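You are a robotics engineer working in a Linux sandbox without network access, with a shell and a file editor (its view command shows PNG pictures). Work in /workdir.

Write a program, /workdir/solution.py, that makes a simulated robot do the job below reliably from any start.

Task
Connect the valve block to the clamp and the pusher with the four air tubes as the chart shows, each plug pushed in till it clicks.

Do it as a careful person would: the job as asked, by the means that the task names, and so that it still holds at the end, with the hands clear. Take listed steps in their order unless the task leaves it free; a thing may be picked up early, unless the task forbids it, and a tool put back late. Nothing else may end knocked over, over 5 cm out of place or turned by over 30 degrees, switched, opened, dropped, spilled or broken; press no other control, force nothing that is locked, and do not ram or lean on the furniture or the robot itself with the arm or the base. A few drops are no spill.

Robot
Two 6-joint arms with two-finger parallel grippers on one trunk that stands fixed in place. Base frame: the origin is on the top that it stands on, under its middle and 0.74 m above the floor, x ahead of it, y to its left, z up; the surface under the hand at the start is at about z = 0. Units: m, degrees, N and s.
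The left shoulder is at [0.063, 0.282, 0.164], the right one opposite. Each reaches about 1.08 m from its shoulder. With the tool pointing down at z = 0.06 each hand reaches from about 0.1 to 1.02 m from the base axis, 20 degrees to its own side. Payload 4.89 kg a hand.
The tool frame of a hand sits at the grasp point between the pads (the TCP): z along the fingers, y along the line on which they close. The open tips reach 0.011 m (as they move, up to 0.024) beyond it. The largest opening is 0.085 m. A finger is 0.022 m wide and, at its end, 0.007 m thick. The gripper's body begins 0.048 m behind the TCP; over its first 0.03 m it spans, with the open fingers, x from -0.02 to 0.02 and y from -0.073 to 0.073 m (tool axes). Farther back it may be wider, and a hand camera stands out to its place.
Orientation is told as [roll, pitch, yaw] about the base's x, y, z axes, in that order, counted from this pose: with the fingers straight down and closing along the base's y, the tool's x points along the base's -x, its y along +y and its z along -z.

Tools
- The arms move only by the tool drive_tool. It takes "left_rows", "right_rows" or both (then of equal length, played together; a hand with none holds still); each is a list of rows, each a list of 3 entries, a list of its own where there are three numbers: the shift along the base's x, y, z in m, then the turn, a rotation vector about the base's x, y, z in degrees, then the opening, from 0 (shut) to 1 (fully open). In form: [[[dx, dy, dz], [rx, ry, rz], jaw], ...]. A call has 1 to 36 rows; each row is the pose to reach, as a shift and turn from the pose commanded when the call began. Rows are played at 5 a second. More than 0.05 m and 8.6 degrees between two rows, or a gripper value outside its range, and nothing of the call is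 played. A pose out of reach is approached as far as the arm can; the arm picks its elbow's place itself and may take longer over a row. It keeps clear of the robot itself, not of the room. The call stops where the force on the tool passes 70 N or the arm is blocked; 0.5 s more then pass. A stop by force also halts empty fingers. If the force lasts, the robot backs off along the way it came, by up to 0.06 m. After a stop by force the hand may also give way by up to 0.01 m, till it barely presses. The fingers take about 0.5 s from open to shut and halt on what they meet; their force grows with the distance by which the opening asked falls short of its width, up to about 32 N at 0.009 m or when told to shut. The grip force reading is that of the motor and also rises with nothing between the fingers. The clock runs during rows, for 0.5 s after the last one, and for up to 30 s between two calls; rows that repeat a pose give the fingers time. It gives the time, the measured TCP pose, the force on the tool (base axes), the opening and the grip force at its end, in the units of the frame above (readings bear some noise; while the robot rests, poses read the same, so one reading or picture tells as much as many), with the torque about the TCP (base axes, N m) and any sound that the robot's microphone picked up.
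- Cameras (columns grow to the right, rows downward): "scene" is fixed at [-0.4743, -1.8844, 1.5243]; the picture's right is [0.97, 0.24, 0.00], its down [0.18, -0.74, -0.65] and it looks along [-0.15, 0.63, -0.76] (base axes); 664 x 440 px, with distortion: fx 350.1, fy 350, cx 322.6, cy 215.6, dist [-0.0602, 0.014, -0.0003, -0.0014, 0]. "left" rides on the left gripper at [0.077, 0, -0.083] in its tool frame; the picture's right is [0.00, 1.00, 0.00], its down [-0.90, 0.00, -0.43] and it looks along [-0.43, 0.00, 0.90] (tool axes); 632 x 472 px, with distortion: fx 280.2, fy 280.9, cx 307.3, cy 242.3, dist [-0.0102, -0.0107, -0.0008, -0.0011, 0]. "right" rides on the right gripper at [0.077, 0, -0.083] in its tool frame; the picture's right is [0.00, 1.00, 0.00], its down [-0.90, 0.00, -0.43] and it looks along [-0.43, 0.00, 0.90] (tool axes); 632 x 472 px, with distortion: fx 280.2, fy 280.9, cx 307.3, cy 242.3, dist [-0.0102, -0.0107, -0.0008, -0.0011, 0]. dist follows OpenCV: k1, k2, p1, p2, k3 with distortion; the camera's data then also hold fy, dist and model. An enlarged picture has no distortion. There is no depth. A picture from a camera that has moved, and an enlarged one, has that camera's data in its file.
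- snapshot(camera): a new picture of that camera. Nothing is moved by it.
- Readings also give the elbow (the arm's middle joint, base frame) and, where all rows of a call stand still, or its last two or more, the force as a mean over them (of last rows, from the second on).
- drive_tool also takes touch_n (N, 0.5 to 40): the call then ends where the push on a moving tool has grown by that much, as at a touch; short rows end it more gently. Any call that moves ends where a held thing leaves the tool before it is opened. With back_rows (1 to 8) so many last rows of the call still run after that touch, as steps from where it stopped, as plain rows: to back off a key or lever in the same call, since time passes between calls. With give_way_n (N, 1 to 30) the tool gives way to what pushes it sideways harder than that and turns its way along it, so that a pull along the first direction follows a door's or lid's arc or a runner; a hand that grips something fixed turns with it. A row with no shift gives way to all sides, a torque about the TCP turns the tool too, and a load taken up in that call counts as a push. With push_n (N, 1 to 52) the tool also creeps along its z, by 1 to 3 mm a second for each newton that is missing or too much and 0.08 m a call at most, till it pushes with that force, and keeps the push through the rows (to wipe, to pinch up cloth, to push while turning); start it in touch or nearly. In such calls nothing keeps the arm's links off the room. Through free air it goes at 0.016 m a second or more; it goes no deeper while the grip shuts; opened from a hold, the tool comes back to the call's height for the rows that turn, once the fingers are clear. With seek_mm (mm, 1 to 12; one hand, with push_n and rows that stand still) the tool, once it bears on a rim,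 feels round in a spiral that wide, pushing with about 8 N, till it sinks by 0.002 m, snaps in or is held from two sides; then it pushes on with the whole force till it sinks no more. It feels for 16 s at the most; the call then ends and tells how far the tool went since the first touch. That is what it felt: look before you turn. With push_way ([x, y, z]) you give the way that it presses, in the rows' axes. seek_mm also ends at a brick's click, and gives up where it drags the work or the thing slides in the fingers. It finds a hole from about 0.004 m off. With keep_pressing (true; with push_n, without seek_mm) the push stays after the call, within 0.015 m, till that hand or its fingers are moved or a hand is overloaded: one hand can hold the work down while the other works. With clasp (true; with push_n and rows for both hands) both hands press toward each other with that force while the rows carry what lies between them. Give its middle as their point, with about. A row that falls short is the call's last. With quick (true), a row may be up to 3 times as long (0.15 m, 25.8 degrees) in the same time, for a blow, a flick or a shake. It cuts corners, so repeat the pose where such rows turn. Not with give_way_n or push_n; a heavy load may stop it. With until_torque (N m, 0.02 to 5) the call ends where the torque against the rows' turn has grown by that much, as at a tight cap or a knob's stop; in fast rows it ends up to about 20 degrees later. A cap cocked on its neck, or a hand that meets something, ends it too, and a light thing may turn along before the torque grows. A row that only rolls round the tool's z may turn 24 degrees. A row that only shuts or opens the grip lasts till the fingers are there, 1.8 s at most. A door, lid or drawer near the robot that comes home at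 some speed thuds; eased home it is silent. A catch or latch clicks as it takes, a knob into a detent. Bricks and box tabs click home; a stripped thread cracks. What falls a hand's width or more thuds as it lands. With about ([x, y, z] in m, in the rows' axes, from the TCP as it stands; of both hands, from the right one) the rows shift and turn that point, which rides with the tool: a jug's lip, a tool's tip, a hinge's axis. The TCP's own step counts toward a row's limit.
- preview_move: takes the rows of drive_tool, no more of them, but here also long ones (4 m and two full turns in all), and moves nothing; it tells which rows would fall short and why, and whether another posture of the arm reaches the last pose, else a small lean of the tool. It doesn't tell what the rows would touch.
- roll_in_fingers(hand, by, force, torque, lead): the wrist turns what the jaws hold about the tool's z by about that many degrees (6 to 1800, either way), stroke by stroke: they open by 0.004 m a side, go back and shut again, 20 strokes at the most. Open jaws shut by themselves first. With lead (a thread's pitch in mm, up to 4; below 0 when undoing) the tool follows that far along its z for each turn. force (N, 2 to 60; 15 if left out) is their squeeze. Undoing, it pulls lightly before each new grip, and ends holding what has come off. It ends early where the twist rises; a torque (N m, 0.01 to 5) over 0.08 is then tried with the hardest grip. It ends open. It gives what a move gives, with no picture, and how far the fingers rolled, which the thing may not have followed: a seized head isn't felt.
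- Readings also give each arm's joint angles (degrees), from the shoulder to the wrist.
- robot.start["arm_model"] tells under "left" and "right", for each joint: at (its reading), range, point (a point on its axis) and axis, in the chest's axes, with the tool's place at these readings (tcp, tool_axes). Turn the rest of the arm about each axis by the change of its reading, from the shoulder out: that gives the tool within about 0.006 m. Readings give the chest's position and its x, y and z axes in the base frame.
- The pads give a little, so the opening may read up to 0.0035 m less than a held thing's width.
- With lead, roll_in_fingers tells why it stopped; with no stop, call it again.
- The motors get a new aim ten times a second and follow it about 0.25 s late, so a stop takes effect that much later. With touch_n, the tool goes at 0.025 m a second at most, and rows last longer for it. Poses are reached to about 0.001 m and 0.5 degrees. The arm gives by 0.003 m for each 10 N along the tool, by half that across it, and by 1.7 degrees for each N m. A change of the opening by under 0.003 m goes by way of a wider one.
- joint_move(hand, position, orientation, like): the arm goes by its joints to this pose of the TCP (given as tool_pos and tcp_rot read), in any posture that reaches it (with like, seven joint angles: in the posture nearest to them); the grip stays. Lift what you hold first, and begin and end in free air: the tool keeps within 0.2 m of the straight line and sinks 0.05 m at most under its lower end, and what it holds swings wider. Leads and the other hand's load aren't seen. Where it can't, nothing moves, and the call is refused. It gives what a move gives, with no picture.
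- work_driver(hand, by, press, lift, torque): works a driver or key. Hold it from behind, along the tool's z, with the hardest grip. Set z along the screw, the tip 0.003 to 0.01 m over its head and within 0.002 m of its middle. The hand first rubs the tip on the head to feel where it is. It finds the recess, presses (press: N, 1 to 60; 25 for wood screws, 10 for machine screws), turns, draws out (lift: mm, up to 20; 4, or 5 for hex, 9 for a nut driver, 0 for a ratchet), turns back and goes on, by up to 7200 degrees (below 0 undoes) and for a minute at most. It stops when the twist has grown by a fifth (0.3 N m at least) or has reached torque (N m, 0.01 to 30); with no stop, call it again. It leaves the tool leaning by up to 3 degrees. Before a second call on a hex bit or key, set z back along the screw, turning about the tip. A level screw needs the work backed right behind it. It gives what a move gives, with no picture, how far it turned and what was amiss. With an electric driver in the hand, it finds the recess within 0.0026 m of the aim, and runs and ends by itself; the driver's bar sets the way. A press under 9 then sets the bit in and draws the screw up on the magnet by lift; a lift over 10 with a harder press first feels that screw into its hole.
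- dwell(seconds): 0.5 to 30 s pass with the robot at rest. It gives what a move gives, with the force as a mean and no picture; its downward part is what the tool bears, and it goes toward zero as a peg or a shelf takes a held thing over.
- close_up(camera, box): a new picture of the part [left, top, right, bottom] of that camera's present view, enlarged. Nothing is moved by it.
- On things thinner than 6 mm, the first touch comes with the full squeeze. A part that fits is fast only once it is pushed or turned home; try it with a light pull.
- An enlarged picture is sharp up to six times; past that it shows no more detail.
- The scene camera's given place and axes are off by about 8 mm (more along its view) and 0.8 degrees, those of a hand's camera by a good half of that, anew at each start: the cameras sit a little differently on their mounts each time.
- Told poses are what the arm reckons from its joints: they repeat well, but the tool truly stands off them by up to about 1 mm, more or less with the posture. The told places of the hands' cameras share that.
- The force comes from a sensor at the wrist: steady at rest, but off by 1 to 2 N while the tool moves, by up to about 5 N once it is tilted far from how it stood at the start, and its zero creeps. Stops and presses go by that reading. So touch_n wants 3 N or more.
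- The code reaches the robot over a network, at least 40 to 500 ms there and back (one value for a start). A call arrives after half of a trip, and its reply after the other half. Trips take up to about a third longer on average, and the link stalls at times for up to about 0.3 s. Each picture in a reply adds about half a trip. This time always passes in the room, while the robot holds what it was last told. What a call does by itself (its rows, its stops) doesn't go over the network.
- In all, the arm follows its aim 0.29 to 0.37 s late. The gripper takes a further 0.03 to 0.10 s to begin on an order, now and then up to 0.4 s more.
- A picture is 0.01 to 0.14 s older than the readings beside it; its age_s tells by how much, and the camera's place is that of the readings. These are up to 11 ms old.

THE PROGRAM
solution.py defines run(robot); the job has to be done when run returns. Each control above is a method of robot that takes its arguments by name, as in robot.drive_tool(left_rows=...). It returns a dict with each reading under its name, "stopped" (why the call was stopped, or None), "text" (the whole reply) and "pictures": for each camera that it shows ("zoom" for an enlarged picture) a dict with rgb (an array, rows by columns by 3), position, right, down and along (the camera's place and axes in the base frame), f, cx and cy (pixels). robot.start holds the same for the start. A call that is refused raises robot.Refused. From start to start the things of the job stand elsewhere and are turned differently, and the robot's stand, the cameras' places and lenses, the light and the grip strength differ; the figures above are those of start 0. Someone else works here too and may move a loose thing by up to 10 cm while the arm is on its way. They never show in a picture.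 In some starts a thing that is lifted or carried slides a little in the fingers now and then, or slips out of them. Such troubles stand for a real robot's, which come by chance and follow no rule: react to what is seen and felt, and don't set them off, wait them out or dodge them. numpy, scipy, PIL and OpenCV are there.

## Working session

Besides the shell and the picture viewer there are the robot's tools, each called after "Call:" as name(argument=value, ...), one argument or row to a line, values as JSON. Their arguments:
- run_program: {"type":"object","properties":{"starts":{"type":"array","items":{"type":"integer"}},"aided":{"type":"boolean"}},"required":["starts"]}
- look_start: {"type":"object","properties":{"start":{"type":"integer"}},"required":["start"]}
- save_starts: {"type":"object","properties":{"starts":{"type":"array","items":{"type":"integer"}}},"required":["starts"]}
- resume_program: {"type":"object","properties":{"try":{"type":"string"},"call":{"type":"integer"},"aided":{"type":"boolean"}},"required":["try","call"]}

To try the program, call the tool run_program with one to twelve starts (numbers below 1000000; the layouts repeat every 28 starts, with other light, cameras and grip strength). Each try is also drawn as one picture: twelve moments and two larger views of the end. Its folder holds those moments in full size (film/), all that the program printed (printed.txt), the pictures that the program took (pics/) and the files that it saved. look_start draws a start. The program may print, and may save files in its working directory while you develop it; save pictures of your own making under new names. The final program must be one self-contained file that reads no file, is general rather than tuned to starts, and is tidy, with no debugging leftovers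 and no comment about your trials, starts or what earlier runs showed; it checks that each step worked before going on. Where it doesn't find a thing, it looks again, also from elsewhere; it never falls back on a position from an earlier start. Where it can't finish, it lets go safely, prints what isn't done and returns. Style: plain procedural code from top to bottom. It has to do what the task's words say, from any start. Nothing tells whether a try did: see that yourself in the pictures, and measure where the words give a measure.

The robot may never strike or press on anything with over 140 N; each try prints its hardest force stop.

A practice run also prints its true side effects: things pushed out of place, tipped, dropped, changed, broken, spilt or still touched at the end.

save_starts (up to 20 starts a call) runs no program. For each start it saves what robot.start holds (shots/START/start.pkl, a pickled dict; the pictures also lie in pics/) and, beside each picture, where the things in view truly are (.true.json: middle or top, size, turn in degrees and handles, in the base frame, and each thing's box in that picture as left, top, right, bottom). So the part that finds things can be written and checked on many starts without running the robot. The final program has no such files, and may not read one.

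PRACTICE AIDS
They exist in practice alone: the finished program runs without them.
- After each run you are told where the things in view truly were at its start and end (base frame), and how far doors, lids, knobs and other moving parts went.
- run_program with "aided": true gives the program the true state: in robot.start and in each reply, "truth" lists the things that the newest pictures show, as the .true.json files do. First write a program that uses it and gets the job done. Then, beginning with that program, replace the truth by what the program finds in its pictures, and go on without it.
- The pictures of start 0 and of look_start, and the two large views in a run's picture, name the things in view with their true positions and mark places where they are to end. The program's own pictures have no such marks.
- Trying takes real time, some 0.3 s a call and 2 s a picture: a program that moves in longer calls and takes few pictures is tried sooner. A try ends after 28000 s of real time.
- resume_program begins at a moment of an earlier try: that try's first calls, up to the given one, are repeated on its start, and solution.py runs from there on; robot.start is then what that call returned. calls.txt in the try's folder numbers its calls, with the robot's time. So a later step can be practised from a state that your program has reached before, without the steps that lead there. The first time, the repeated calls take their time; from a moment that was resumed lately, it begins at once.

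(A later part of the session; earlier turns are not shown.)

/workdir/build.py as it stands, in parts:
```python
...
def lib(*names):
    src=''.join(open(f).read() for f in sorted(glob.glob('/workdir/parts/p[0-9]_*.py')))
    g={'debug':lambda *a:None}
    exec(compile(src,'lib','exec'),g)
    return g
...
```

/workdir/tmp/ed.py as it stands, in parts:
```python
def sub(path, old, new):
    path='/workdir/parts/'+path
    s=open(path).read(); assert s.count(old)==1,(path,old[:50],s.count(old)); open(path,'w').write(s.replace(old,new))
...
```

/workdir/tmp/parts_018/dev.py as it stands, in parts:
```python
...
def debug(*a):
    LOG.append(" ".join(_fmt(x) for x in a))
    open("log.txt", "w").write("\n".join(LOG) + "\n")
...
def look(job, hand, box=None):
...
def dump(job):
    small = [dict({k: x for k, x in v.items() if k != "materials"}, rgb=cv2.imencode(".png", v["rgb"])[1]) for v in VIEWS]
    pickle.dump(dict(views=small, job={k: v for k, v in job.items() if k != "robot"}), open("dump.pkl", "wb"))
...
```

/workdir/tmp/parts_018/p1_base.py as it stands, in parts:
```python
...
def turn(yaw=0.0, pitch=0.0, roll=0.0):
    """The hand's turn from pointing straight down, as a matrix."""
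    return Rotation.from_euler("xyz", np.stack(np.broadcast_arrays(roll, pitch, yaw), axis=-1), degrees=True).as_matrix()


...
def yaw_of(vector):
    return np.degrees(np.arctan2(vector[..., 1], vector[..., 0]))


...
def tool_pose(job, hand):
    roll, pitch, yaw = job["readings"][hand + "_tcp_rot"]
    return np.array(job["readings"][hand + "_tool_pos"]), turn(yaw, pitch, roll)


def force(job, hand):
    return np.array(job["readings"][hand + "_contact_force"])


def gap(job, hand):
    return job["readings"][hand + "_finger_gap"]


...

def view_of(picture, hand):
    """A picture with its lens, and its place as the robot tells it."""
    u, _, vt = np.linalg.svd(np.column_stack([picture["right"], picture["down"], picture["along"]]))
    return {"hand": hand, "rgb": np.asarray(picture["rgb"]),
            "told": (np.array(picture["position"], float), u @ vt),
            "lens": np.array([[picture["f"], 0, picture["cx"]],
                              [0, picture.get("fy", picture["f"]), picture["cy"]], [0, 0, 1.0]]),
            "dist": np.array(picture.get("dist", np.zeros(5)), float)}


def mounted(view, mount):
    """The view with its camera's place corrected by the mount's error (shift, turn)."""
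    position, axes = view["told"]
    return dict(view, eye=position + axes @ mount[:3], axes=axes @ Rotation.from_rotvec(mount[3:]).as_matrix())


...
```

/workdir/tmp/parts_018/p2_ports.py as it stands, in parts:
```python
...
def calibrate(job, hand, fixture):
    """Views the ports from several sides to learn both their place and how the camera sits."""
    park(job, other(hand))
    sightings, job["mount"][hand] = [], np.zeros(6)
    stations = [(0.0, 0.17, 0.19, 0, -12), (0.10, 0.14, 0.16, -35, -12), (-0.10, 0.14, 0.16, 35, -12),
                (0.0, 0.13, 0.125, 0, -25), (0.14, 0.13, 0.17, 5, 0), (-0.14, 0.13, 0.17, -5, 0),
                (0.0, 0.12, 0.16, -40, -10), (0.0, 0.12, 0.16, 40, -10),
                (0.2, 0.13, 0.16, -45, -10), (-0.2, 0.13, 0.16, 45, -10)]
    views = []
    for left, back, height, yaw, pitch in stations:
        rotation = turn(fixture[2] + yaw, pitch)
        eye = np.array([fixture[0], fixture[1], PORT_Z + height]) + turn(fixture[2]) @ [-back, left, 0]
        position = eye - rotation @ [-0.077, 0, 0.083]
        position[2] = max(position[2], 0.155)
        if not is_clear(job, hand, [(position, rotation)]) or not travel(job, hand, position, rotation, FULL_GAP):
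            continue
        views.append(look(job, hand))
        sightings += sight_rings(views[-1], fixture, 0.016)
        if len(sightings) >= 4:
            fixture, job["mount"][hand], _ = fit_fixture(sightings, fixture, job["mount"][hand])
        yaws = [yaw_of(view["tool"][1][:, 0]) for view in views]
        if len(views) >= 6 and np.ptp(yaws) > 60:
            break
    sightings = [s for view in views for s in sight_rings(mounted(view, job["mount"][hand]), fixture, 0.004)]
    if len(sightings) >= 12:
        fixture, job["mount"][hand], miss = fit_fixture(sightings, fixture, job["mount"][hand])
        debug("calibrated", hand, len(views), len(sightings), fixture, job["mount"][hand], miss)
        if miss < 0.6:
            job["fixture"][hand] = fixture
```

```bash
cd /workdir && cat parts/p5_plan.py
```

```text
# ---------------------------------------------------------------- where the hands can work

def trunk_margin(hand, hubs):
    """How far the arm stays from the trunk when its wrist is over these points."""
    across = 0.42 - SIDE[hand] * hubs[..., 1]
    return np.minimum(np.maximum(0.36 - across, hubs[..., 0] - 0.06 - 0.25 * across),
                      np.hypot(hubs[..., 0], hubs[..., 1]) - 0.15)


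def can_stand(hand, position, yaw, lean):
    """Whether a hand reaches poses with its arm clear of the trunk."""
    rotation = turn(yaw, *lean)
    return in_reach(hand, position, rotation) & (trunk_margin(hand, position + 0.2 * rotation[..., 2]) > 0)


def grip_place(point, yaw, lean):
    """The tool's place at which the fingers stand round a point with their tips all but on the bench."""
    pitch, roll = np.radians(np.abs(lean))
    height = GRIP_Z * np.cos(pitch) + 0.011 * np.sin(pitch) + 0.02 * np.sin(roll)
    shaft = turn(yaw, *lean)[..., 2]
    return point + (height - point[..., 2:]) * shaft / shaft[..., 2:]


def overhang(fixture, positions, rotations):
    """How far the gripper and its camera would stand in the fixture."""
    outline = np.array([[x, side * y, z] for side in (-1, 1) for x, y, z in
                        [(0.028, 0.056, 0.05), (-0.028, 0.056, 0.05), (0.033, 0.04, 0.08), (-0.105, 0.03, 0.08)]])
    return fixture_depth(fixture, positions[..., None, :] + outline @ np.swapaxes(rotations, -1, -2)).max(axis=-1)


def can_grip(hand, fixture, point, yaw, lean):
    position = grip_place(point, yaw, lean)
    return ((overhang(fixture, position, turn(yaw, *lean)) < 0) & can_stand(hand, position, yaw, lean)
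            & can_stand(hand, position + 0.06 * UP, yaw, lean))


def reach_table(hands, fixture):
    """For a plug at each x, y and yaw, by how many cells it lies within the hands' reach; below zero outside."""
    x, y, yaws = (TABLE_START[k] + TABLE_CELL[k] * np.arange(count) for k, count in enumerate((36, 90, 25)))
    points = np.stack(np.broadcast_arrays(x[:, None, None], y[:, None], PLUG_Z), axis=-1)
    within = np.any([can_grip(hand, fixture, points, yaws, (pitch, 0)) for hand in hands for pitch in (0, 9, -12)], axis=0)
    within &= abs(y[:, None] - fixture[1]) < 0.48
    return ndimage.distance_transform_edt(within) - ndimage.distance_transform_edt(~within)


def plugging_pitch(job, hand, port, pitch):
    """The hand's pitch for pushing in a plug that was gripped at some pitch; None if the port is out of reach."""
    fixture = job["fixture"][hand]
    position = port_place(fixture, port) + turn(fixture[2]) @ [-0.05, 0, 0.017]
    for choice in sorted((-12, -6, 0, 5), key=lambda choice: abs(choice - pitch)):
        if abs(choice - pitch) <= 7 and can_stand(hand, position, fixture[2], (choice, 0)):
            return choice
    return None


def room(things, points, yaws, opening):
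    """How far the open fingers stay from other things as they come down round points."""
    offset = (things - points[..., None, :]) @ turn(yaws)
    half_width = opening / 2 + 0.009 + 0.3 * things[:, 2]
    return np.maximum(abs(offset[..., 0]) - 0.013, abs(offset[..., 1]) - half_width).min(axis=-1, initial=0.03)


def without(things, own):
    return things[cKDTree(own).query(things)[0] > 1e-6]


def loop_depth(loop, points):
    """How far points lie inside a finished tube's loop, seen from above; below zero outside."""
    first, last = (end["tip"] + 0.1 * heading(end["yaw"]) for end in loop["ends"])
    outline = np.vstack([first, loop["path"], last])[:, :2].astype(np.float32)
    return np.array([cv2.pointPolygonTest(outline, (float(x), float(y)), True) for x, y, _ in np.atleast_2d(points)])


def passes_raised(things, first, last):
    """Whether the way between two points leads over something that stands off the bench."""
    raised = things[things[:, 2] > 0.02, :2]
    return len(raised) > 0 and cKDTree(raised).query(np.linspace(first[:2], last[:2], 60))[0].min() < 0.028


# ---------------------------------------------------------------- choosing the next move

def goals_of(tube, ports):
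    """Which loose plug of a tube goes to which port, such that the tube is not twisted."""
    first, second = tube["ends"]
    if "port" in first:
        return [(second, port) for port in ports if port != first["port"]]
    curl = wrap(np.diff(yaw_of(np.diff(tube["path"], axis=0)))).sum()
    first_is_left = curl > 0 if abs(curl) > 60 else first["tip"][1] > second["tip"][1]
    return list(zip((first, second), sorted(ports, key=PORTS.get, reverse=bool(first_is_left))))


def handles_of(job, bench, tube):
    """The places where the fingers have room to take a tube: at its loose plugs and along its length."""
    path, fine = tube["path"], finer(tube["path"])
    run = np.arange(len(fine)) * TRACE_STEP / 3
    handles = []
    for plug, at in zip(tube["ends"], (0.0, run[-1])):
        if "port" not in plug:
            own = np.vstack([plug_body(plug), fine[abs(run - at) < 0.05]])
            handles.append({"plug": plug, "point": plug_point(plug, GRIP_BACK), "yaw": plug["yaw"], "at": at,
                            "openings": (0.032, 0.025), "things": without(bench["things"], own)})
    for k in range(5, len(path) - 5, 3):
        if path[k, 2] < 0.012:
            own = fine[abs(run - k * TRACE_STEP) < 0.05]
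            handles += [{"plug": None, "point": path[k], "yaw": wrap(yaw_of(path[k + 2] - path[k - 2]) + flip),
                         "at": k * TRACE_STEP, "openings": (0.022,), "things": without(bench["things"], own)}
                        for flip in (0, 180)]
    for handle in handles:
        for handle["opening"] in handle["openings"]:
            space = room(handle["things"], handle["point"], handle["yaw"], handle["opening"])
            if space > 0.003:
                break
        misses = sum(np.linalg.norm(handle["point"] - point) < 0.012 for point in job["misses"])
        handle["cost"] = 60 * max(0, 0.008 - space) + 0.8 * misses + abs(handle["yaw"]) / 500 if space > 0 else np.inf
    return [handle for handle in handles if np.isfinite(handle["cost"])]


def grips_of(job, bench, handle, leans):
    """The hands and leans with which a handle can be taken, each with what speaks against it."""
    for hand in job["fixture"]:
        for lean in leans:
            if can_grip(hand, bench["fixture"], handle["point"], handle["yaw"], lean):
                cost = (handle["cost"] + 0.15 * (hand != job["hand"]) + abs(lean[0]) / 40 + abs(lean[1]) / 20
                        + max(0, -SIDE[hand] * handle["point"][1] - 0.05))
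                yield dict(handle, hand=hand, lean=lean, cost=cost)


def trail(lead, moved, points, yaws, length):
    """Where a plug (points, yaws) ends when the tube is moved by a place that far along from it."""
    chord = points - lead
    span = np.linalg.norm(chord[..., :2], axis=-1, keepdims=True)
    new = (chord - min(1.0, (length / 0.22) ** 2) * (moved - lead)) * [1, 1, 0]
    size = np.linalg.norm(new, axis=-1, keepdims=True) + 1e-6
    new = new / size * np.clip(size, np.minimum(span, 0.17), np.maximum(span, 0.86 * length))
    swing = wrap(yaw_of(new) - yaw_of(chord))
    return (moved + new) * [1, 1, 0] + PLUG_Z * UP, yaws + np.clip(1.5 * swing, -90, 90)


def trouble(bench, tube, points, yaws):
    """How hard it would be to grip a plug of the tube at each of these poses."""
    own = np.vstack([finer(tube["path"])] + [plug_body(end) for end in tube["ends"] if "port" not in end])
    cells = (np.column_stack([points[:, :2], wrap(yaws)]) - TABLE_START) / TABLE_CELL
    reach = ndimage.map_coordinates(bench["reach"], cells.T, order=1, mode="nearest")
    space = room(without(bench["things"], own), points, yaws, 0.032)
    return 0.25 * np.maximum(0, 2.5 - reach) + np.clip(0.5 - reach / 2, 0, 1) + 40 * np.maximum(0, 0.015 - space)


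def hooking(bench, loops, points, port):
    """Above zero where a plug lies within one of these loops and its port does not: its tube would catch."""
    cost = np.zeros(len(points))
    for loop in loops:
        if loop_depth(loop, port_place(bench["fixture"], port))[0] < 0:
            depth = loop_depth(loop, points)
            cost += 3 * (depth > -0.005) + 30 * np.maximum(0, depth + 0.03)
    return cost


def trouble_after(bench, tube, first, second):
    """The trouble with the second plug once the first is in its port. Each is (points, yaws, port)."""
    seat = port_place(bench["fixture"], first[2]) - (GRIP_BACK - STEM) * heading(bench["fixture"][2])
    points, yaws = trail(first[0], seat, second[0], second[1], TUBE_LENGTH)
    spread = (second[0][:, 1] - seat[1]) * np.sign(PORTS[second[2]] - PORTS[first[2]])
    return 0.8 * trouble(bench, tube, points, yaws) + 12 * np.maximum(0, 0.08 - spread)


def poses_of(goals):
    return [(plug_point(plug, [GRIP_BACK]), np.array([plug["yaw"]]), port) for plug, port in goals]


def connections(job, bench, tube, goals, handles):
    """The ways to take a plug of the tube straight to its port."""
    poses = poses_of(goals)
    loops = [upper for upper in tube["under"] if upper["seated"] == 2]
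    catches = [hooking(bench, loops, points, port)[0] >= 3 for points, _, port in poses]
    steps = []
    for k, (plug, port) in enumerate(goals):
        later = 4.0 * any(catches) + (trouble_after(bench, tube, poses[k], poses[1 - k])[0] if len(goals) == 2 else 0)
        for handle in [handle for handle in handles if handle["plug"] is plug and not catches[k]]:
            for grip in grips_of(job, bench, handle, list(itertools.product((0, 6, -6, 12, -12), (0, 8, -8)))):
                pitch = plugging_pitch(job, grip["hand"], port, grip["lean"][0])
                if pitch is not None:
                    cost = grip["cost"] + later + abs(pitch - grip["lean"][0]) / 30 + max(0, -SIDE[grip["hand"]] * PORTS[port])
                    steps.append(dict(grip, port=port, plugging_pitch=pitch, cost=cost))
    return steps


def shift_outcomes(tube, goals, handle):
    """Places to lay a handle down: (points, yaws), and for each loose plug the poses it would come to."""
    point = handle["point"]
    if tube["seated"]:
        pivot = plug_point(tube["ends"][0], PLUG_END + 0.05) * [1, 1, 0]
        swings = np.tile([-45, -32, -20, -10, 10, 20, 32, 45], 2)
        shrink = np.repeat([[1, 1, 1], [0.88, 0.88, 1]], 8, axis=0)
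        lag = 1.0 if handle["plug"] else 0.75
        (points, yaws, port), = poses_of(goals)
        return (pivot + turn(swings) @ (point - pivot) * shrink, handle["yaw"] + swings,
                [(pivot + turn(lag * swings) @ (points[0] - pivot) * shrink, yaws + lag * swings, port)])
    grid = np.arange(-0.18, 0.19, 0.03)
    targets = point + np.array([[dx, dy, 0] for dx in grid for dy in grid if 0.02 < np.hypot(dx, dy) < 0.2])
    poses = []
    for (plug, _), (points, yaws, port), at in zip(goals, poses_of(goals), (0.0, (len(tube["path"]) - 1) * TRACE_STEP)):
        if handle["plug"] is plug:
            poses.append((targets, np.repeat(yaws, len(targets)), port))
        else:
            poses.append(trail(point, targets, points, yaws, abs(handle["at"] - at)) + (port,))
    return targets, np.full(len(targets), handle["yaw"]), poses


def shifts(job, bench, tube, goals, handles):
    """The ways to lay the tube so that its plugs are easier to take to their ports."""
    loops = bench["loops"]
    others = cKDTree(np.vstack([UP] + [finer(rest["path"]) for rest in bench["tubes"] if rest is not tube]))
    over = [upper for upper in tube["under"] if upper["seated"] == 2]
    steps = []
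    for handle in handles:
        grips = list(grips_of(job, bench, handle, [(0, 0), (12, 0), (-12, 0), (25, 0), (-22, 0)]))
        if not grips:
            continue
        targets, yaws, poses = shift_outcomes(tube, goals, handle)
        costs = np.min([trouble(bench, tube, *pose[:2]) + (trouble_after(bench, tube, pose, poses[1 - k]) if len(poses) == 2 else 0)
                        for k, pose in enumerate(poses)], axis=0)
        costs += sum(hooking(bench, over if tube["seated"] else loops, points, port) for points, _, port in poses)
        costs += 0.8 + 0.4 * job["shifts"] + 3 * np.linalg.norm(targets - handle["point"], axis=1)
        costs += 0.0 if handle["plug"] else 0.2 + 2 * min(handle["at"], TUBE_LENGTH - handle["at"])
        if not tube["seated"]:
            costs += 0.4 * (others.query(tube["path"][::2] + (targets - handle["point"])[:, None])[0].min(axis=1) < 0.012)
        usable = (room(handle["things"], targets, yaws, handle["opening"]) > 0.002) & (abs(yaws) < 180)
        for loop in over if handle["plug"] else loops:
            way = np.linspace(handle["point"], targets, 6).reshape(-1, 3)
            depth = loop_depth(loop, way).reshape(6, -1)
            usable &= (depth * np.sign(depth[0]) > 0.008).all(axis=0)
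        for grip in grips:
            possible = np.nonzero(usable & can_grip(grip["hand"], bench["fixture"], targets, yaws, grip["lean"]))[0]
            for k in possible[np.argsort(costs[possible])][:1]:
                steps.append(dict(grip, port=None, to=(targets[k], yaws[k]), cost=grip["cost"] + costs[k]))
    return steps


def choose_step(job, bench, tube, ports):
    """The best move that the robot confirms it can make; None if there is none."""
    goals, handles = goals_of(tube, ports), handles_of(job, bench, tube)
    direct = connections(job, bench, tube, goals, handles)
    steps = [step for step in direct if step["cost"] < 1.0]
    for _ in range(2):
        for step in sorted(steps, key=lambda step: step["cost"])[:15]:
            hand, lean = step["hand"], step["lean"]
            park(job, other(hand))
            position, rotation = grip_place(step["point"], step["yaw"], lean), turn(step["yaw"], *lean)
            poses = [(position + 0.11 * UP, rotation), (position, rotation)]
            if step["port"] is None:
                poses.append((grip_place(*step["to"], lean), turn(step["to"][1], *lean)))
            if is_clear(job, hand, poses):
                return dict(step, loops=[loop for loop in bench["loops"] if loop["seen"]])
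            debug("  refused", hand, lean, step["point"], step["yaw"], step.get("to"))
        steps = [step for step in direct if step["cost"] >= 1.0] + shifts(job, bench, tube, goals, handles)
    return None
```

```bash
cd /workdir && cat parts/p6_act.py parts/p7_run.py parts/dev.py; cat mk.sh rep.sh; cat tmp/ed.py
```

```text
# ---------------------------------------------------------------- handling the plugs

def rise(job, hand):
    position, rotation = job["aim"][hand]
    move(job, hand, [([position[0], position[1], max(position[2], 0.14)], rotation)], step=0.03, rest=0)


def let_go(job, hand):
    set_opening(job, hand, gap(job, hand) + 0.012)
    rise(job, hand)


def holds_plug(job, hand):
    return 0.0135 < gap(job, hand) < 0.019


def take(job, step):
    """Grips the plug or the tube that a move begins with. Returns whether it is in the fingers."""
    hand, point, yaw, lean, plug = (step[key] for key in ("hand", "point", "yaw", "lean", "plug"))
    position = grip_place(point, yaw, lean)
    if not travel(job, hand, [position[0], position[1], HOVER_Z], turn(yaw, *lean), step["opening"]):
        return False
    if plug is not None:
        view = beneath(look(job, hand), step["loops"])
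        seen = [p for p in find_plugs(view, job["fixture"][hand]) if p["colour"] == plug["colour"]
                and np.linalg.norm(p["tip"] - plug["tip"]) < 0.011 and abs(wrap(p["yaw"] - yaw)) < 20]
        debug("  hover", [(p["tip"] - plug["tip"], p["yaw"] - yaw) for p in seen])
        if not seen:
            return False
        point, yaw = plug_point(seen[0], GRIP_BACK), seen[0]["yaw"]
    position, rotation = grip_place(point, yaw, lean), turn(yaw, *lean)
    move(job, hand, [([position[0], position[1], 0.06], rotation)], rest=0)
    move(job, hand, [(position, rotation)], step=0.02, touch_n=6)
    if not arrived(job, hand, position, 0.003):
        debug("  not down", tool_pose(job, hand)[0] - position)
        return False
    set_opening(job, hand, 0.0 if plug is not None else 0.001)
    debug("  gap", gap(job, hand))
    job["held"] = {"way": heading(yaw) @ rotation, "tip": (point + GRIP_BACK * heading(yaw) - position) @ rotation}
    return holds_plug(job, hand) if plug is not None else 0.003 < gap(job, hand) < 0.009


def carry(job, hand, poses):
    """Moves what a hand holds. Returns whether it got there freely and is still in the fingers."""
    width = gap(job, hand)
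    freely = move(job, hand, poses, step=0.025)
    debug("  carried", freely, gap(job, hand), force(job, hand))
    return freely and gap(job, hand) > width - 0.003


def set_down(job, hand, point, yaw, lean, height):
    """Lays what a hand holds on the bench and lets go."""
    here, facing = job["aim"][hand]
    position, rotation = grip_place(point, yaw, lean), turn(yaw, *lean)
    if carry(job, hand, [([here[0], here[1], height], facing), ([position[0], position[1], height], rotation)]):
        move(job, hand, [(position + 0.001 * UP, rotation)], step=0.02, touch_n=5)
    let_go(job, hand)


def tip_error(job, hand):
    """How far the held plug's tip shows from where it should be (aside, up); None if it doesn't show."""
    position, rotation = tool_pose(job, hand)
    tip, way = position + rotation @ job["held"]["tip"], rotation @ job["held"]["way"]
    across = np.column_stack([rotation[:, 1], np.cross(way, rotation[:, 1])])
    view = look(job, hand, [227, 270, 387, 410])
    pixels = np.argwhere(np.ones(view["rgb"].shape[:2]))[:, ::-1]
    offset = ((on_plane(view, pixels, tip, way) - tip) @ across).reshape(view["rgb"].shape[:2] + (2,))
    brass = cv2.GaussianBlur(colours(view)["brass"], (0, 0), 1.5) * (abs(offset) < [0.006, 0.016]).all(axis=2)
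    _, labels, stats, _ = cv2.connectedComponentsWithStats((brass > max(0.1, 0.5 * brass.max())).astype(np.uint8))
    if len(stats) < 2 or stats[1:, 4].max() < 150:
        return None
    stem = offset[labels == 1 + np.argmax(stats[1:, 4])]
    return across @ [stem[:, 0].mean(), np.percentile(stem[:, 1], 99.5) - 0.0018]


def press(job, hand, target, strength):
    """Pushes the held plug toward a place, up to a force, and eases off. Returns whether it has clicked."""
    rotation = job["aim"][hand][1]
    if holds_plug(job, hand) and move(job, hand, [(target, rotation)], step=0.034 / strength, rest=2, touch_n=strength):
        move(job, hand, [(tool_pose(job, hand)[0], rotation)], step=0.004, rest=0)
    debug("  press", strength, job["clicked"], (tool_pose(job, hand)[0] - target) * 1000, force(job, hand), gap(job, hand))
    return job["clicked"]


def push_home(job, hand, start, mouth, way):
    """Pushes a plug that has entered its port till it clicks, gripping it anew if it binds. Returns whether it holds."""
    if press(job, hand, start + 0.021 * way, 17) or press(job, hand, start + 0.028 * way, 34):
        return True
    rotation = job["aim"][hand][1]
    square = mouth + (0.006 - GRIP_BACK) * way + (GRIP_Z - PLUG_Z) * UP
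    set_opening(job, hand, 0.028)
    move(job, hand, [(square, rotation)], step=0.004, rest=0)
    set_opening(job, hand, 0.0)
    if press(job, hand, square + 0.018 * way, 30):
        return True
    return not move(job, hand, [(square - 0.02 * way, rotation)], step=0.002, touch_n=20) and holds_plug(job, hand)


def plug_in(job, step):
    """Brings the held plug to its port and pushes it in till it clicks. Returns whether it did."""
    hand, held = step["hand"], job["held"]
    fixture = job["fixture"][hand]
    mouth, way = port_place(fixture, step["port"]), heading(fixture[2])
    rotation = turn(fixture[2], step["plugging_pitch"])
    here, facing = job["aim"][hand]
    ready = mouth - rotation @ held["tip"] - 0.012 * way
    above = ready - 0.012 * way
    height = HIGH_CARRY_Z if passes_raised(step["things"], here, above) else PORT_CARRY_Z
    if not carry(job, hand, [([here[0], here[1], height], facing), ([above[0], above[1], height], rotation),
                             (ready, rotation)]):
        return False
    job["clicked"] = False
    for aside, up in [(0, 0), (-0.0008, -0.0008), (0, 0.0012), (0.001, -0.0005)]:
        error = tip_error(job, hand)
        position, facing = tool_pose(job, hand)
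        debug("  tip", None if error is None else error * 1000, held["tip"] * 1000, true_tip(job, hand))
        if error is None or np.linalg.norm(error) > 0.009:
            return False
        shift = mouth + rotation @ [0, aside, up] - (position + facing @ held["tip"] + error)
        start = job["aim"][hand][0] + shift
        freely = move(job, hand, [(start - 0.004 * way, rotation), (start + 0.006 * way, rotation)], step=0.003, touch_n=10)
        depth = (tool_pose(job, hand)[0] - position - shift) @ way
        debug("  in", freely, depth, force(job, hand))
        if freely or depth > 0.003:
            return push_home(job, hand, start, mouth, way)
        held["tip"] = held["tip"] - depth * held["way"]
        if not carry(job, hand, [(start + (min(depth, 0) - 0.008) * way, rotation)]) or depth < -0.008:
            return False
    return False


def make_step(job, step):
    """Carries out a move. The hand ends empty and up. Returns whether it went as planned."""
    hand = job["hand"] = step["hand"]
    job["spot"] = step["point"]
    if not take(job, step):
        if gap(job, hand) < step["opening"] - 0.003:
            set_opening(job, hand, step["opening"])
        rise(job, hand)
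        return False
    if step["port"] is None:
        job["shifts"] += 1
        job["spot"] = step["to"][0]
        high = step["plug"] and passes_raised(step["things"], step["point"], step["to"][0])
        set_down(job, hand, *step["to"], step["lean"], HIGH_CARRY_Z if high else DRAG_Z)
        return True
    if plug_in(job, step):
        job["seated"][step["port"]] = step["plug"]["colour"]
        let_go(job, hand)
        return True
    if gap(job, hand) > 0.003:
        set_down(job, hand, step["point"], step["yaw"], step["lean"], HIGH_CARRY_Z)
    else:
        let_go(job, hand)
    return False


# ---------------------------------------------------------------- the job

def learn_fixture(job):
    """Finds the ports and fits both hand cameras to them. Returns whether at least one hand can work."""
    for _ in range(2):
        for hand in ("right", "left"):
            if hand not in job["fixture"]:
                fixture = next(iter(job["fixture"].values()), None)
                if fixture is None:
                    fixture = search_fixture(job, hand)
                if fixture is not None:
                    calibrate(job, hand, fixture)
    if job["fixture"]:
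        job["hand"], fixture = next(iter(job["fixture"].items()))
        job["reach"] = reach_table(job["fixture"], fixture)
    return bool(job["fixture"])


def survey(job, left, back, height):
    """Looks down on the bench from a place before the fixture."""
    y = np.clip(job["fixture"][job["hand"]][1] + left, -0.4, 0.32)
    if SIDE[job["hand"]] * y < -0.22 and other(job["hand"]) in job["fixture"]:
        job["hand"] = other(job["hand"])
    fixture = job["fixture"][job["hand"]]
    travel(job, job["hand"], [fixture[0] - back, y, height], turn(0, 24), FULL_GAP)
    return dict(read_bench(look(job, job["hand"]), fixture, job["seated"]), reach=job["reach"])


def pick_tube(job, bench, row, sure):
    """The tube for a row: the one begun or last handled, else the outermost of its colour on the row's side."""
    valve, colour, cylinder = row
    begun = {valve, cylinder} & set(job["seated"])
    alike = [tube for tube in bench["tubes"] if tube["ends"][0]["colour"] == colour]
    tubes = [tube for tube in alike if {end["port"] for end in tube["ends"] if "port" in end} == begun]
    for tube in tubes:
        if begun or (job["spot"] is not None and np.linalg.norm(tube["path"] - job["spot"], axis=1).min() < 0.035):
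            return tube
    side = np.sign(PORTS[cylinder])
    tube = max(tubes, key=lambda tube: side * tube["path"][:, 1].mean(), default=None)
    unpaired = [plug for plug in bench["loose"] if plug["colour"] == colour
                and not any(plug is end for pair in alike for end in pair["ends"])]
    if tube is not None and sure and any(side * (plug["tip"][1] - tube["path"][:, 1].mean()) > 0 for plug in unpaired):
        return None
    return tube


def find_tube(job, row):
    """Finds the tube for a row of the chart, looking from several places. Returns (bench, tube)."""
    side = np.sign(PORTS[row[2]])
    first = 0.18 * side
    if job["spot"] is not None:
        first = (job["spot"][1] - job["fixture"][job["hand"]][1] + (PORTS[row[0]] + PORTS[row[2]]) / 2) / 2
    places = [(first, 0.03, 0.27), (first - 0.12 * side, 0.07, 0.27), (first + 0.12 * side, 0.0, 0.31),
              (first - 0.04 * side, 0.1, 0.2), (-0.15 * side, 0.03, 0.3), (0.0, 0.0, 0.3), (0.3 * side, 0.06, 0.24)]
    for count, place in enumerate(places):
        bench = survey(job, *place)
        tube = pick_tube(job, bench, row, sure=count < 3)
        if tube is not None:
            return bench, tube
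        debug(" not found from", len(VIEWS) - 1, place, len(bench["loose"]), len(bench["tubes"]))
    return None, None


def connect(job, row, may_wait):
    """Connects one row of the chart. With may_wait it leaves a tube that lies under another for later."""
    ports = (row[0], row[2])
    job.update(misses=[], shifts=0, spot=None)
    for _ in range(12):
        if all(port in job["seated"] for port in ports):
            return
        bench, tube = find_tube(job, row)
        if tube is None or (may_wait and any(upper["seated"] < 2 for upper in tube["under"])):
            return
        may_wait = False
        step = choose_step(job, bench, tube, ports)
        if step is None:
            debug(" no move")
            return
        debug(" move", row, len(VIEWS) - 1, {k: step[k] for k in ("hand", "point", "yaw", "lean", "opening", "at", "port", "cost")}, step.get("to"))
        if not make_step(job, step):
            job["misses"].append(step["point"])


def inspect_rows(job):
    """Looks the work over. Returns the rows whose tube runs from port to port with no stem showing."""
    good = set()
    for left in (0.13, -0.13, 0.2, -0.2, 0.05, -0.05):
        rows = [row for row in CHART if row not in good and PORTS[row[2]] * left > 0 and {row[0], row[2]} <= set(job["seated"])]
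        if rows:
            bench = survey(job, left, 0.04, 0.25)
            for row, loop in itertools.product(rows, bench["loops"]):
                stems = np.array([plug_point(end, STEM + np.linspace(0.001, 0.005, 5)) for end in loop["ends"]])
                brass = sample(materials(bench["view"])["brass"], project(bench["view"], stems))
                if loop["ends"][0]["port"] == row[0] and loop["seen"] and brass.max() < 0.5:
                    good.add(row)
                debug(" inspect", row, loop["seen"], brass.max()) if loop["ends"][0]["port"] == row[0] else 0
    return good


def clear_away(job):
    """Puts down whatever a hand still holds and takes both hands out of the way."""
    for hand in sorted(HANDS, key=lambda hand: job["aim"][hand][0][2]):
        if job["jaw"][hand] < 0.05:
            position, rotation = job["aim"][hand]
            move(job, hand, [([position[0], position[1], GRIP_Z], rotation)], step=0.02, touch_n=4)
            let_go(job, hand)
        park(job, hand)


def run(robot):
    job = {"robot": robot, "readings": {}, "clicked": False, "jaw": {hand: 1.0 for hand in HANDS},
           "mount": {hand: np.zeros(6) for hand in HANDS}, "fixture": {}, "seated": {}}
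    take_reply(job, robot.start)
    job["aim"] = {hand: tool_pose(job, hand) for hand in HANDS}
    good = set()
    try:
        if learn_fixture(job):
            for may_wait in (True, True, False, False):
                for row in reversed(CHART):
                    connect(job, row, may_wait)
            good = inspect_rows(job)
        else:
            print("The ports were not found.")
    except robot.Refused as refusal:
        print("The robot refused a call:", refusal)
    finally:
        dump(job)
    clear_away(job)
    for valve, colour, cylinder in CHART:
        state = "connected" if (valve, colour, cylinder) in good else "NOT DONE"
        print(f"Port {valve} to {cylinder} with a {colour} tube: {state}.")
# ---------------------------------------------------------------- development only
import pickle, time
np.set_printoptions(precision=4, suppress=True, linewidth=170)
VIEWS = []
def _fmt(x):
    if isinstance(x, (float, np.floating)): return "%.4g" % x
    if isinstance(x, np.ndarray): return "[" + " ".join("%.4g" % round(float(v), 4) for v in x.ravel()) + "]"
    if isinstance(x, dict): return "{" + ", ".join(f"{k}:{_fmt(v)}" for k, v in x.items()) + "}"
    if isinstance(x, (list, tuple)): return "(" + ", ".join(_fmt(v) for v in x) + ")"
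    return str(x)
LOG = []
def debug(*a):
    LOG.append(" ".join(_fmt(x) for x in a))
    open("log.txt", "w").write("\n".join(LOG) + "\n")
def true_tip(job, hand):
    p, r = tool_pose(job, hand)
    qs = true_plugs_(VIEWS[-1]["truth"])
    if not qs: return ""
    q = min(qs, key=lambda q: np.linalg.norm(q["tip"] - p - r @ job["held"]["tip"]))
    return ((q["tip"] - p) @ r * 1000).round(1), np.degrees(np.arcsin(q["way"][2])).round(0)
_look = look
def look(job, hand, box=None):
    robot = job["robot"]
    reply = robot.snapshot(camera=hand) if box is None else robot.close_up(camera=hand, box=box)
    view = mounted(view_of(next(iter(reply["pictures"].values())), hand), job["mount"][hand])
    view = dict(view, tool=tool_pose(job, hand), gap=gap(job, hand), truth=reply.get("truth"), n=len(VIEWS), box=box)
    import inspect
    view["seated"] = dict(job.get("seated", {}))
    view["by"] = inspect.stack()[1].function
    VIEWS.append(view)
    return view
def dump(job):
    small = [dict({k: x for k, x in v.items() if k != "materials"}, rgb=cv2.imencode(".png", v["rgb"])[1]) for v in VIEWS]
    pickle.dump(dict(views=small, job={k: v for k, v in job.items() if k != "robot"}), open("dump.pkl", "wb"))
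def new_job(robot):
    job = {"robot": robot, "readings": {}, "jaw": {h: 1.0 for h in HANDS}, "mount": {h: np.zeros(6) for h in HANDS}, "fixture": {}}
    take_reply(job, robot.start)
    job["aim"] = {h: tool_pose(job, h) for h in HANDS}
    return job


def true_plugs_(truth):
    out=[]
    for t in truth or []:
        if 'plug' in t['name']:
            a=np.radians(t['yaw']+90); ti=np.radians(t['tilt']); d=np.array([np.cos(a)*np.sin(ti),np.sin(a)*np.sin(ti),-np.cos(ti)])
            out.append(dict(colour=t['name'].split()[0],tip=np.array(t['centre'])+0.0235*d+[0,0,0.0004],yaw=(t['yaw']+270)%360-180,way=d))
    return out
cd /workdir; cat parts/p[0-9]_*.py parts/dev.py "$@" > solution.py; python3 -m pyflakes solution.py 2>/dev/null; python3 -c "import ast;ast.parse(open('/workdir/solution.py').read())"
#!/bin/sh
# rep.sh NNN : compact report of a batch
for r in runs/$1_*; do
 echo "$r moves $(grep -c '^ move' $r/log.txt) shifts $(grep -c 'port:None' $r/log.txt) notfound $(grep -c 'not found' $r/log.txt) refused $(grep -c refused $r/log.txt) notdown $(grep -c 'not down' $r/log.txt) rim $(grep -c '  in False' $r/log.txt) hard $(grep -c 'press 34' $r/log.txt) regrip $(grep -c 'press 30' $r/log.txt) lost $(grep -c 'carried False' $r/log.txt) stops $(grep -c '   stop' $r/log.txt) nohover $(grep -c 'hover ()' $r/log.txt) notdone $(grep -c 'NOT DONE' $r/printed.txt)"
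done
def sub(path, old, new):
    path='/workdir/parts/'+path
    s=open(path).read(); assert s.count(old)==1,(path,old[:50],s.count(old)); open(path,'w').write(s.replace(old,new))
def between(path, first, last, new):
    path='/workdir/parts/'+path
    s=open(path).read(); a=s.index(first); b=s.index(last,a) if last else len(s); open(path,'w').write(s[:a]+new+s[b:])
```

```bash
cd /workdir && cat > tmp/reg.py <<'E'
import re,glob,numpy as np
rows=[]
for f in sorted(glob.glob('runs/01[89]_*/log.txt')):
    L=open(f).read().split('\n'); g=None
    for i,l in enumerate(L):
        if l.startswith('  gap'): g=float(l.split()[1])
        m=re.match(r'  tip \[(.*?)\] \[(.*?)\] \(\[(.*?)\], (.*?)\)',l)
        if m:
            e,h,t=[np.array(list(map(float,m.group(k).split()))) for k in (1,2,3)]
            ok=L[i+1].startswith('  in True') if L[i+1].startswith('  in') else (L[i+2].startswith('  in True'))
            rows.append((f[5:-8],g,e,t-h,float(m.group(4)),ok))
print(len(rows))
E_=np.array([r[2] for r in rows]);T=np.array([r[3] for r in rows]);tilt=np.array([r[4] for r in rows]);ok=np.array([r[5] for r in rows]);G=np.array([r[1] for r in rows])
names=[r[0] for r in rows]
A=np.column_stack([E_[:,2],np.ones(len(rows))]);print(np.linalg.lstsq(A,T[:,2],rcond=None)[0], np.std(T[:,2]-E_[:,2]))
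for lo,hi in [(-9,-2),(-2,-1),(-1,0),(0,1),(1,2),(2,3),(3,4),(4,9)]:
    k=(E_[:,2]>=lo)&(E_[:,2]<hi)
    if k.any(): print(lo,hi,k.sum(),'true-meas',(T-E_)[k,2].mean().round(2),(T-E_)[k,2].std().round(2),'dx',T[k,0].mean().round(2),'fail',(~ok[k]).sum())
for r in rows:
    if not r[5]: print(r[0],r[1],r[2],r[3].round(1),r[4])
E
python3 tmp/reg.py; sh rep.sh 018; sh rep.sh 019
```

```text
201
[0.73499578 0.24310923] 0.7925677902951341
-9 -2 3 true-meas 0.98 0.29 dx -0.67 fail 0
-2 -1 15 true-meas 0.96 0.75 dx -0.43 fail 0
-1 0 60 true-meas 0.52 0.54 dx -0.05 fail 0
0 1 65 true-meas -0.02 0.57 dx 0.77 fail 2
1 2 37 true-meas -0.33 0.72 dx 0.57 fail 1
2 3 9 true-meas -0.52 0.85 dx 0.86 fail 0
3 4 5 true-meas -0.63 0.77 dx 1.24 fail 1
4 9 6 true-meas -1.29 0.43 dx 1.04 fail 5
018_start13 0.017 [-0.0969  1.341   0.8084] [2.7 0.1 0.7] 7.0
018_start7 0.0168 [ 0.0049 -0.3836  0.5518] [1.8 1.  0. ] -0.0
018_start7 0.0168 [-6.000e-04 -1.060e+00  1.779e+00] [2.  0.5 1. ] 2.0
019_start22 0.0164 [-0.0154 -1.62    4.016 ] [ 1.5 -0.7  2.9] 1.0
019_start22 0.0164 [ 0.025 -1.297  5.218] [ 1.4 -0.3  3.6] 1.0
019_start22 0.0149 [-0.0085 -1.225   4.844 ] [ 0.9 -0.2  3. ] 2.0
019_start22 0.0149 [-0.0119 -0.9268  3.875 ] [-0.1 -0.1  3.2] 2.0
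019_start22 0.0149 [ 0.0348 -1.454   5.679 ] [1.5 0.  4.2] 2.0
019_start22 0.0149 [ 2.900e-03 -1.282e+00  5.480e+00] [ 1.2 -0.3  4.3] 3.0
019_start22 0.0149 [ 7.800e-03 -1.494e+00  1.168e+01] [-0.1 -2.9 12. ] 13.0
runs/018_start0 moves 10 shifts 2 notfound 0 refused 4 notdown 0 rim 0 hard 0 regrip 0 lost 0 stops 0 nohover 0 notdone 0
runs/018_start1 moves 10 shifts 2 notfound 0 refused 4 notdown 0 rim 0 hard 2 regrip 0 lost 0 stops 0 nohover 0 notdone 0
runs/018_start11 moves 11 shifts 3 notfound 0 refused 4 notdown 0 rim 0 hard 0 regrip 0 lost 0 stops 0 nohover 0 notdone 0
runs/018_start12 moves 9 shifts 1 notfound 0 refused 0 notdown 0 rim 0 hard 0 regrip 0 lost 0 stops 0 nohover 0 notdone 0
runs/018_start13 moves 10 shifts 2 notfound 0 refused 0 notdown 0 rim 1 hard 1 regrip 1 lost 0 stops 0 nohover 0 notdone 0
runs/018_start14 moves 9 shifts 1 notfound 2 refused 0 notdown 0 rim 0 hard 0 regrip 0 lost 0 stops 0 nohover 0 notdone 0
runs/018_start15 moves 9 shifts 1 notfound 1 refused 0 notdown 0 rim 0 hard 0 regrip 0 lost 0 stops 0 nohover 0 notdone 0
runs/018_start5 moves 9 shifts 1 notfound 0 refused 0 notdown 0 rim 0 hard 1 regrip 1 lost 0 stops 0 nohover 0 notdone 0
runs/018_start6 moves 9 shifts 1 notfound 0 refused 0 notdown 0 rim 0 hard 0 regrip 0 lost 0 stops 0 nohover 0 notdone 0
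runs/018_start7 moves 11 shifts 3 notfound 0 refused 0 notdown 0 rim 2 hard 0 regrip 0 lost 0 stops 0 nohover 0 notdone 0
runs/018_start8 moves 9 shifts 1 notfound 0 refused 0 notdown 0 rim 0 hard 0 regrip 0 lost 0 stops 0 nohover 0 notdone 0
runs/018_start9 moves 9 shifts 1 notfound 0 refused 0 notdown 0 rim 0 hard 0 regrip 0 lost 0 stops 0 nohover 0 notdone 0
runs/019_start16 moves 12 shifts 4 notfound 1 refused 4 notdown 0 rim 0 hard 0 regrip 0 lost 0 stops 0 nohover 0 notdone 0
runs/019_start17 moves 13 shifts 2 notfound 0 refused 7 notdown 0 rim 0 hard 0 regrip 0 lost 1 stops 1 nohover 2 notdone 0
runs/019_start18 moves 8 shifts 0 notfound 0 refused 0 notdown 0 rim 0 hard 0 regrip 0 lost 0 stops 0 nohover 0 notdone 0
runs/019_start19 moves 9 shifts 1 notfound 0 refused 0 notdown 0 rim 0 hard 1 regrip 1 lost 0 stops 0 nohover 0 notdone 0
runs/019_start21 moves 9 shifts 1 notfound 3 refused 0 notdown 0 rim 0 hard 0 regrip 0 lost 0 stops 0 nohover 0 notdone 0
runs/019_start22 moves 13 shifts 2 notfound 0 refused 6 notdown 0 rim 6 hard 0 regrip 0 lost 1 stops 1 nohover 0 notdone 0
runs/019_start23 moves 10 shifts 1 notfound 0 refused 0 notdown 0 rim 0 hard 1 regrip 0 lost 1 stops 1 nohover 0 notdone 0
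runs/019_start25 moves 9 shifts 1 notfound 2 refused 0 notdown 0 rim 0 hard 0 regrip 0 lost 0 stops 0 nohover 0 notdone 0
runs/019_start26 moves 9 shifts 1 notfound 0 refused 1 notdown 0 rim 0 hard 0 regrip 0 lost 0 stops 0 nohover 0 notdone 0
runs/019_start27 moves 10 shifts 2 notfound 0 refused 2 notdown 0 rim 0 hard 0 regrip 0 lost 0 stops 0 nohover 0 notdone 0
runs/019_start29 moves 10 shifts 2 notfound 0 refused 4 notdown 0 rim 0 hard 2 regrip 1 lost 0 stops 0 nohover 0 notdone 0
runs/019_start39 moves 11 shifts 3 notfound 0 refused 5 notdown 0 rim 0 hard 0 regrip 0 lost 0 stops 0 nohover 0 notdone 0
```

View /workdir/start0/pics/000_right.png

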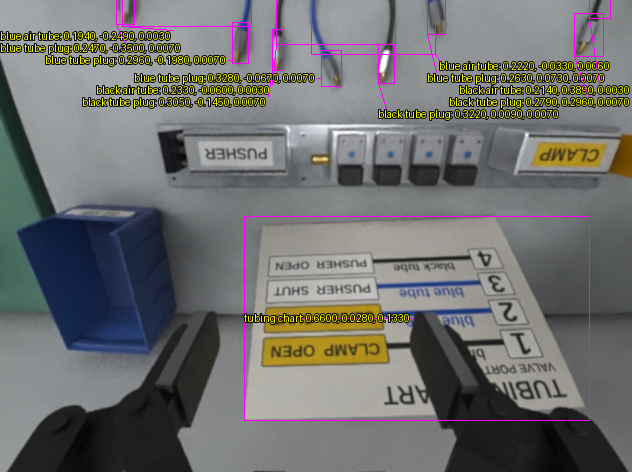

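```bash
cd /workdir && cp -r parts tmp/parts_019 && cat > tmp/c1.py <<'E'
from ed import *
# base
sub('p1_base.py','''def force(job, hand):
    return np.array(job["readings"][hand + "_contact_force"])


''','')
sub('dev.py','''def true_tip(job, hand):''','''def force(job, hand):
    return np.array(job["readings"][hand + "_contact_force"])
def true_tip(job, hand):''')
sub('p1_base.py','''    view = mounted(view_of(next(iter(reply["pictures"].values())), hand), job["mount"][hand])
    return dict(view, tool=tool_pose(job, hand), gap=gap(job, hand))
''','''    return mounted(view_of(next(iter(reply["pictures"].values()))), job["mount"][hand])
''')
sub('p1_base.py','def view_of(picture, hand):','def view_of(picture):')
sub('p1_base.py','''    return {"hand": hand, "rgb": np.asarray(picture["rgb"]),
            "told": (np.array(picture["position"], float), u @ vt),''','''    return {"rgb": np.asarray(picture["rgb"]), "told": (np.array(picture["position"], float), u @ vt),''')
sub('dev.py','view_of(next(iter(reply["pictures"].values())), hand)','view_of(next(iter(reply["pictures"].values())))')
sub('dev.py','view = dict(view, tool=','view = dict(view, hand=hand, tool=')
sub('p1_base.py','''    return Rotation.from_euler("xyz", np.stack(np.broadcast_arrays(roll, pitch, yaw), axis=-1), degrees=True).as_matrix()''',
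'''    angles = np.stack(np.broadcast_arrays(roll, pitch, yaw), axis=-1)
    return Rotation.from_euler("xyz", angles, degrees=True).as_matrix()''')
sub('p1_base.py','''def look(job, hand, box=None):
''','''def look(job, hand, box=None):
    """A new view from a hand's camera, or an enlarged part of it."""
''')
# ports
sub('p2_ports.py','''    views = []
    for left''','''    views, yaws = [], []
    for left''')
sub('p2_ports.py','''        views.append(look(job, hand))
''','''        views.append(look(job, hand))
        yaws.append(yaw)
''')
sub('p2_ports.py','''        yaws = [yaw_of(view["tool"][1][:, 0]) for view in views]
''','')
# tip height
sub('p6_act.py','''    return across @ [stem[:, 0].mean(), np.percentile(stem[:, 1], 99.5) - 0.0018]''',
'''    # A tip that sits farther ahead also shows higher, so only a share of what shows is height.
    return across @ [stem[:, 0].mean(), 0.75 * (np.percentile(stem[:, 1], 99.5) - 0.0015)]''')
E
PYTHONPATH=tmp python3 tmp/c1.py
cat > final.py <<'E'
import glob,re,ast
s=''.join(open(f).read() for f in sorted(glob.glob('/workdir/parts/p[0-9]_*.py')))
s=s.replace('    finally:\n        dump(job)\n','')
s=''.join(l for l in s.splitlines(True) if not l.lstrip().startswith('debug('))
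tree=ast.parse(s)
open('/workdir/solution.py','w').write(s)
for n in tree.body:
    names=[n.name] if isinstance(n,ast.FunctionDef) else [x.id for t in getattr(n,'targets',[]) for x in ast.walk(t) if isinstance(x,ast.Name)]
    for name in names:
        if len(re.findall(r'\b%s\b'%name,s))<2: print('unused',name)
for n in tree.body:
    if isinstance(n,ast.FunctionDef):
        st={x.id for x in ast.walk(n) if isinstance(x,ast.Name) and isinstance(x.ctx,ast.Store)}|{a.arg for a in n.args.args}
        ld={x.id for x in ast.walk(n) if isinstance(x,ast.Name) and isinstance(x.ctx,ast.Load)}
        if st-ld-{'_'}: print('unused local',n.name,st-ld-{'_'})
for i,l in enumerate(s.splitlines(),1):
    if len(l)>120: print(i,len(l),l)
print(len(s.splitlines()),'lines')
E
python3 final.py; grep -n 'view\["hand"\]\|debug\|VIEWS' solution.py
```

```text
488 127         if fixture_depth(fixture, spot) > 0.002 or distance > 0.6 or not 8e-6 < area < 4e-4 or rays(view, middle)[0, 2] > -0.2:
494 127         line = project(view, tips[:, None] - np.array([.02, .025, .03, .041, .044, .047, .051, .055])[:, None] * ways[:, None])
589 125     path = first + (last - first) * (1 - np.cos(angles)) / 2 - np.sin(angles) * (bulge * heading(ends[0]["yaw"]) + 0.01 * UP)
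621 126     loops = [find_loop(view, (held[valve], held[cylinder])) for valve, _, cylinder in CHART if {valve, cylinder} <= set(held)]
681 123     within = np.any([can_grip(hand, fixture, points, yaws, (pitch, 0)) for hand in hands for pitch in (0, 9, -12)], axis=0)
822 127                     cost = grip["cost"] + later + abs(pitch - grip["lean"][0]) / 30 + max(0, -SIDE[grip["hand"]] * PORTS[port])
860 132         costs = np.min([trouble(bench, tube, *pose[:2]) + (trouble_after(bench, tube, pose, poses[1 - k]) if len(poses) == 2 else 0)
866 122             costs += 0.4 * (others.query(tube["path"][::2] + (targets - handle["point"])[:, None])[0].min(axis=1) < 0.012)
979 121     """Pushes a plug that has entered its port till it clicks, gripping it anew if it binds. Returns whether it holds."""
1013 124         freely = move(job, hand, [(start - 0.004 * way, rotation), (start + 0.006 * way, rotation)], step=0.003, touch_n=10)
1133 128         rows = [row for row in CHART if row not in good and PORTS[row[2]] * left > 0 and {row[0], row[2]} <= set(job["seated"])]
1173 lines
```

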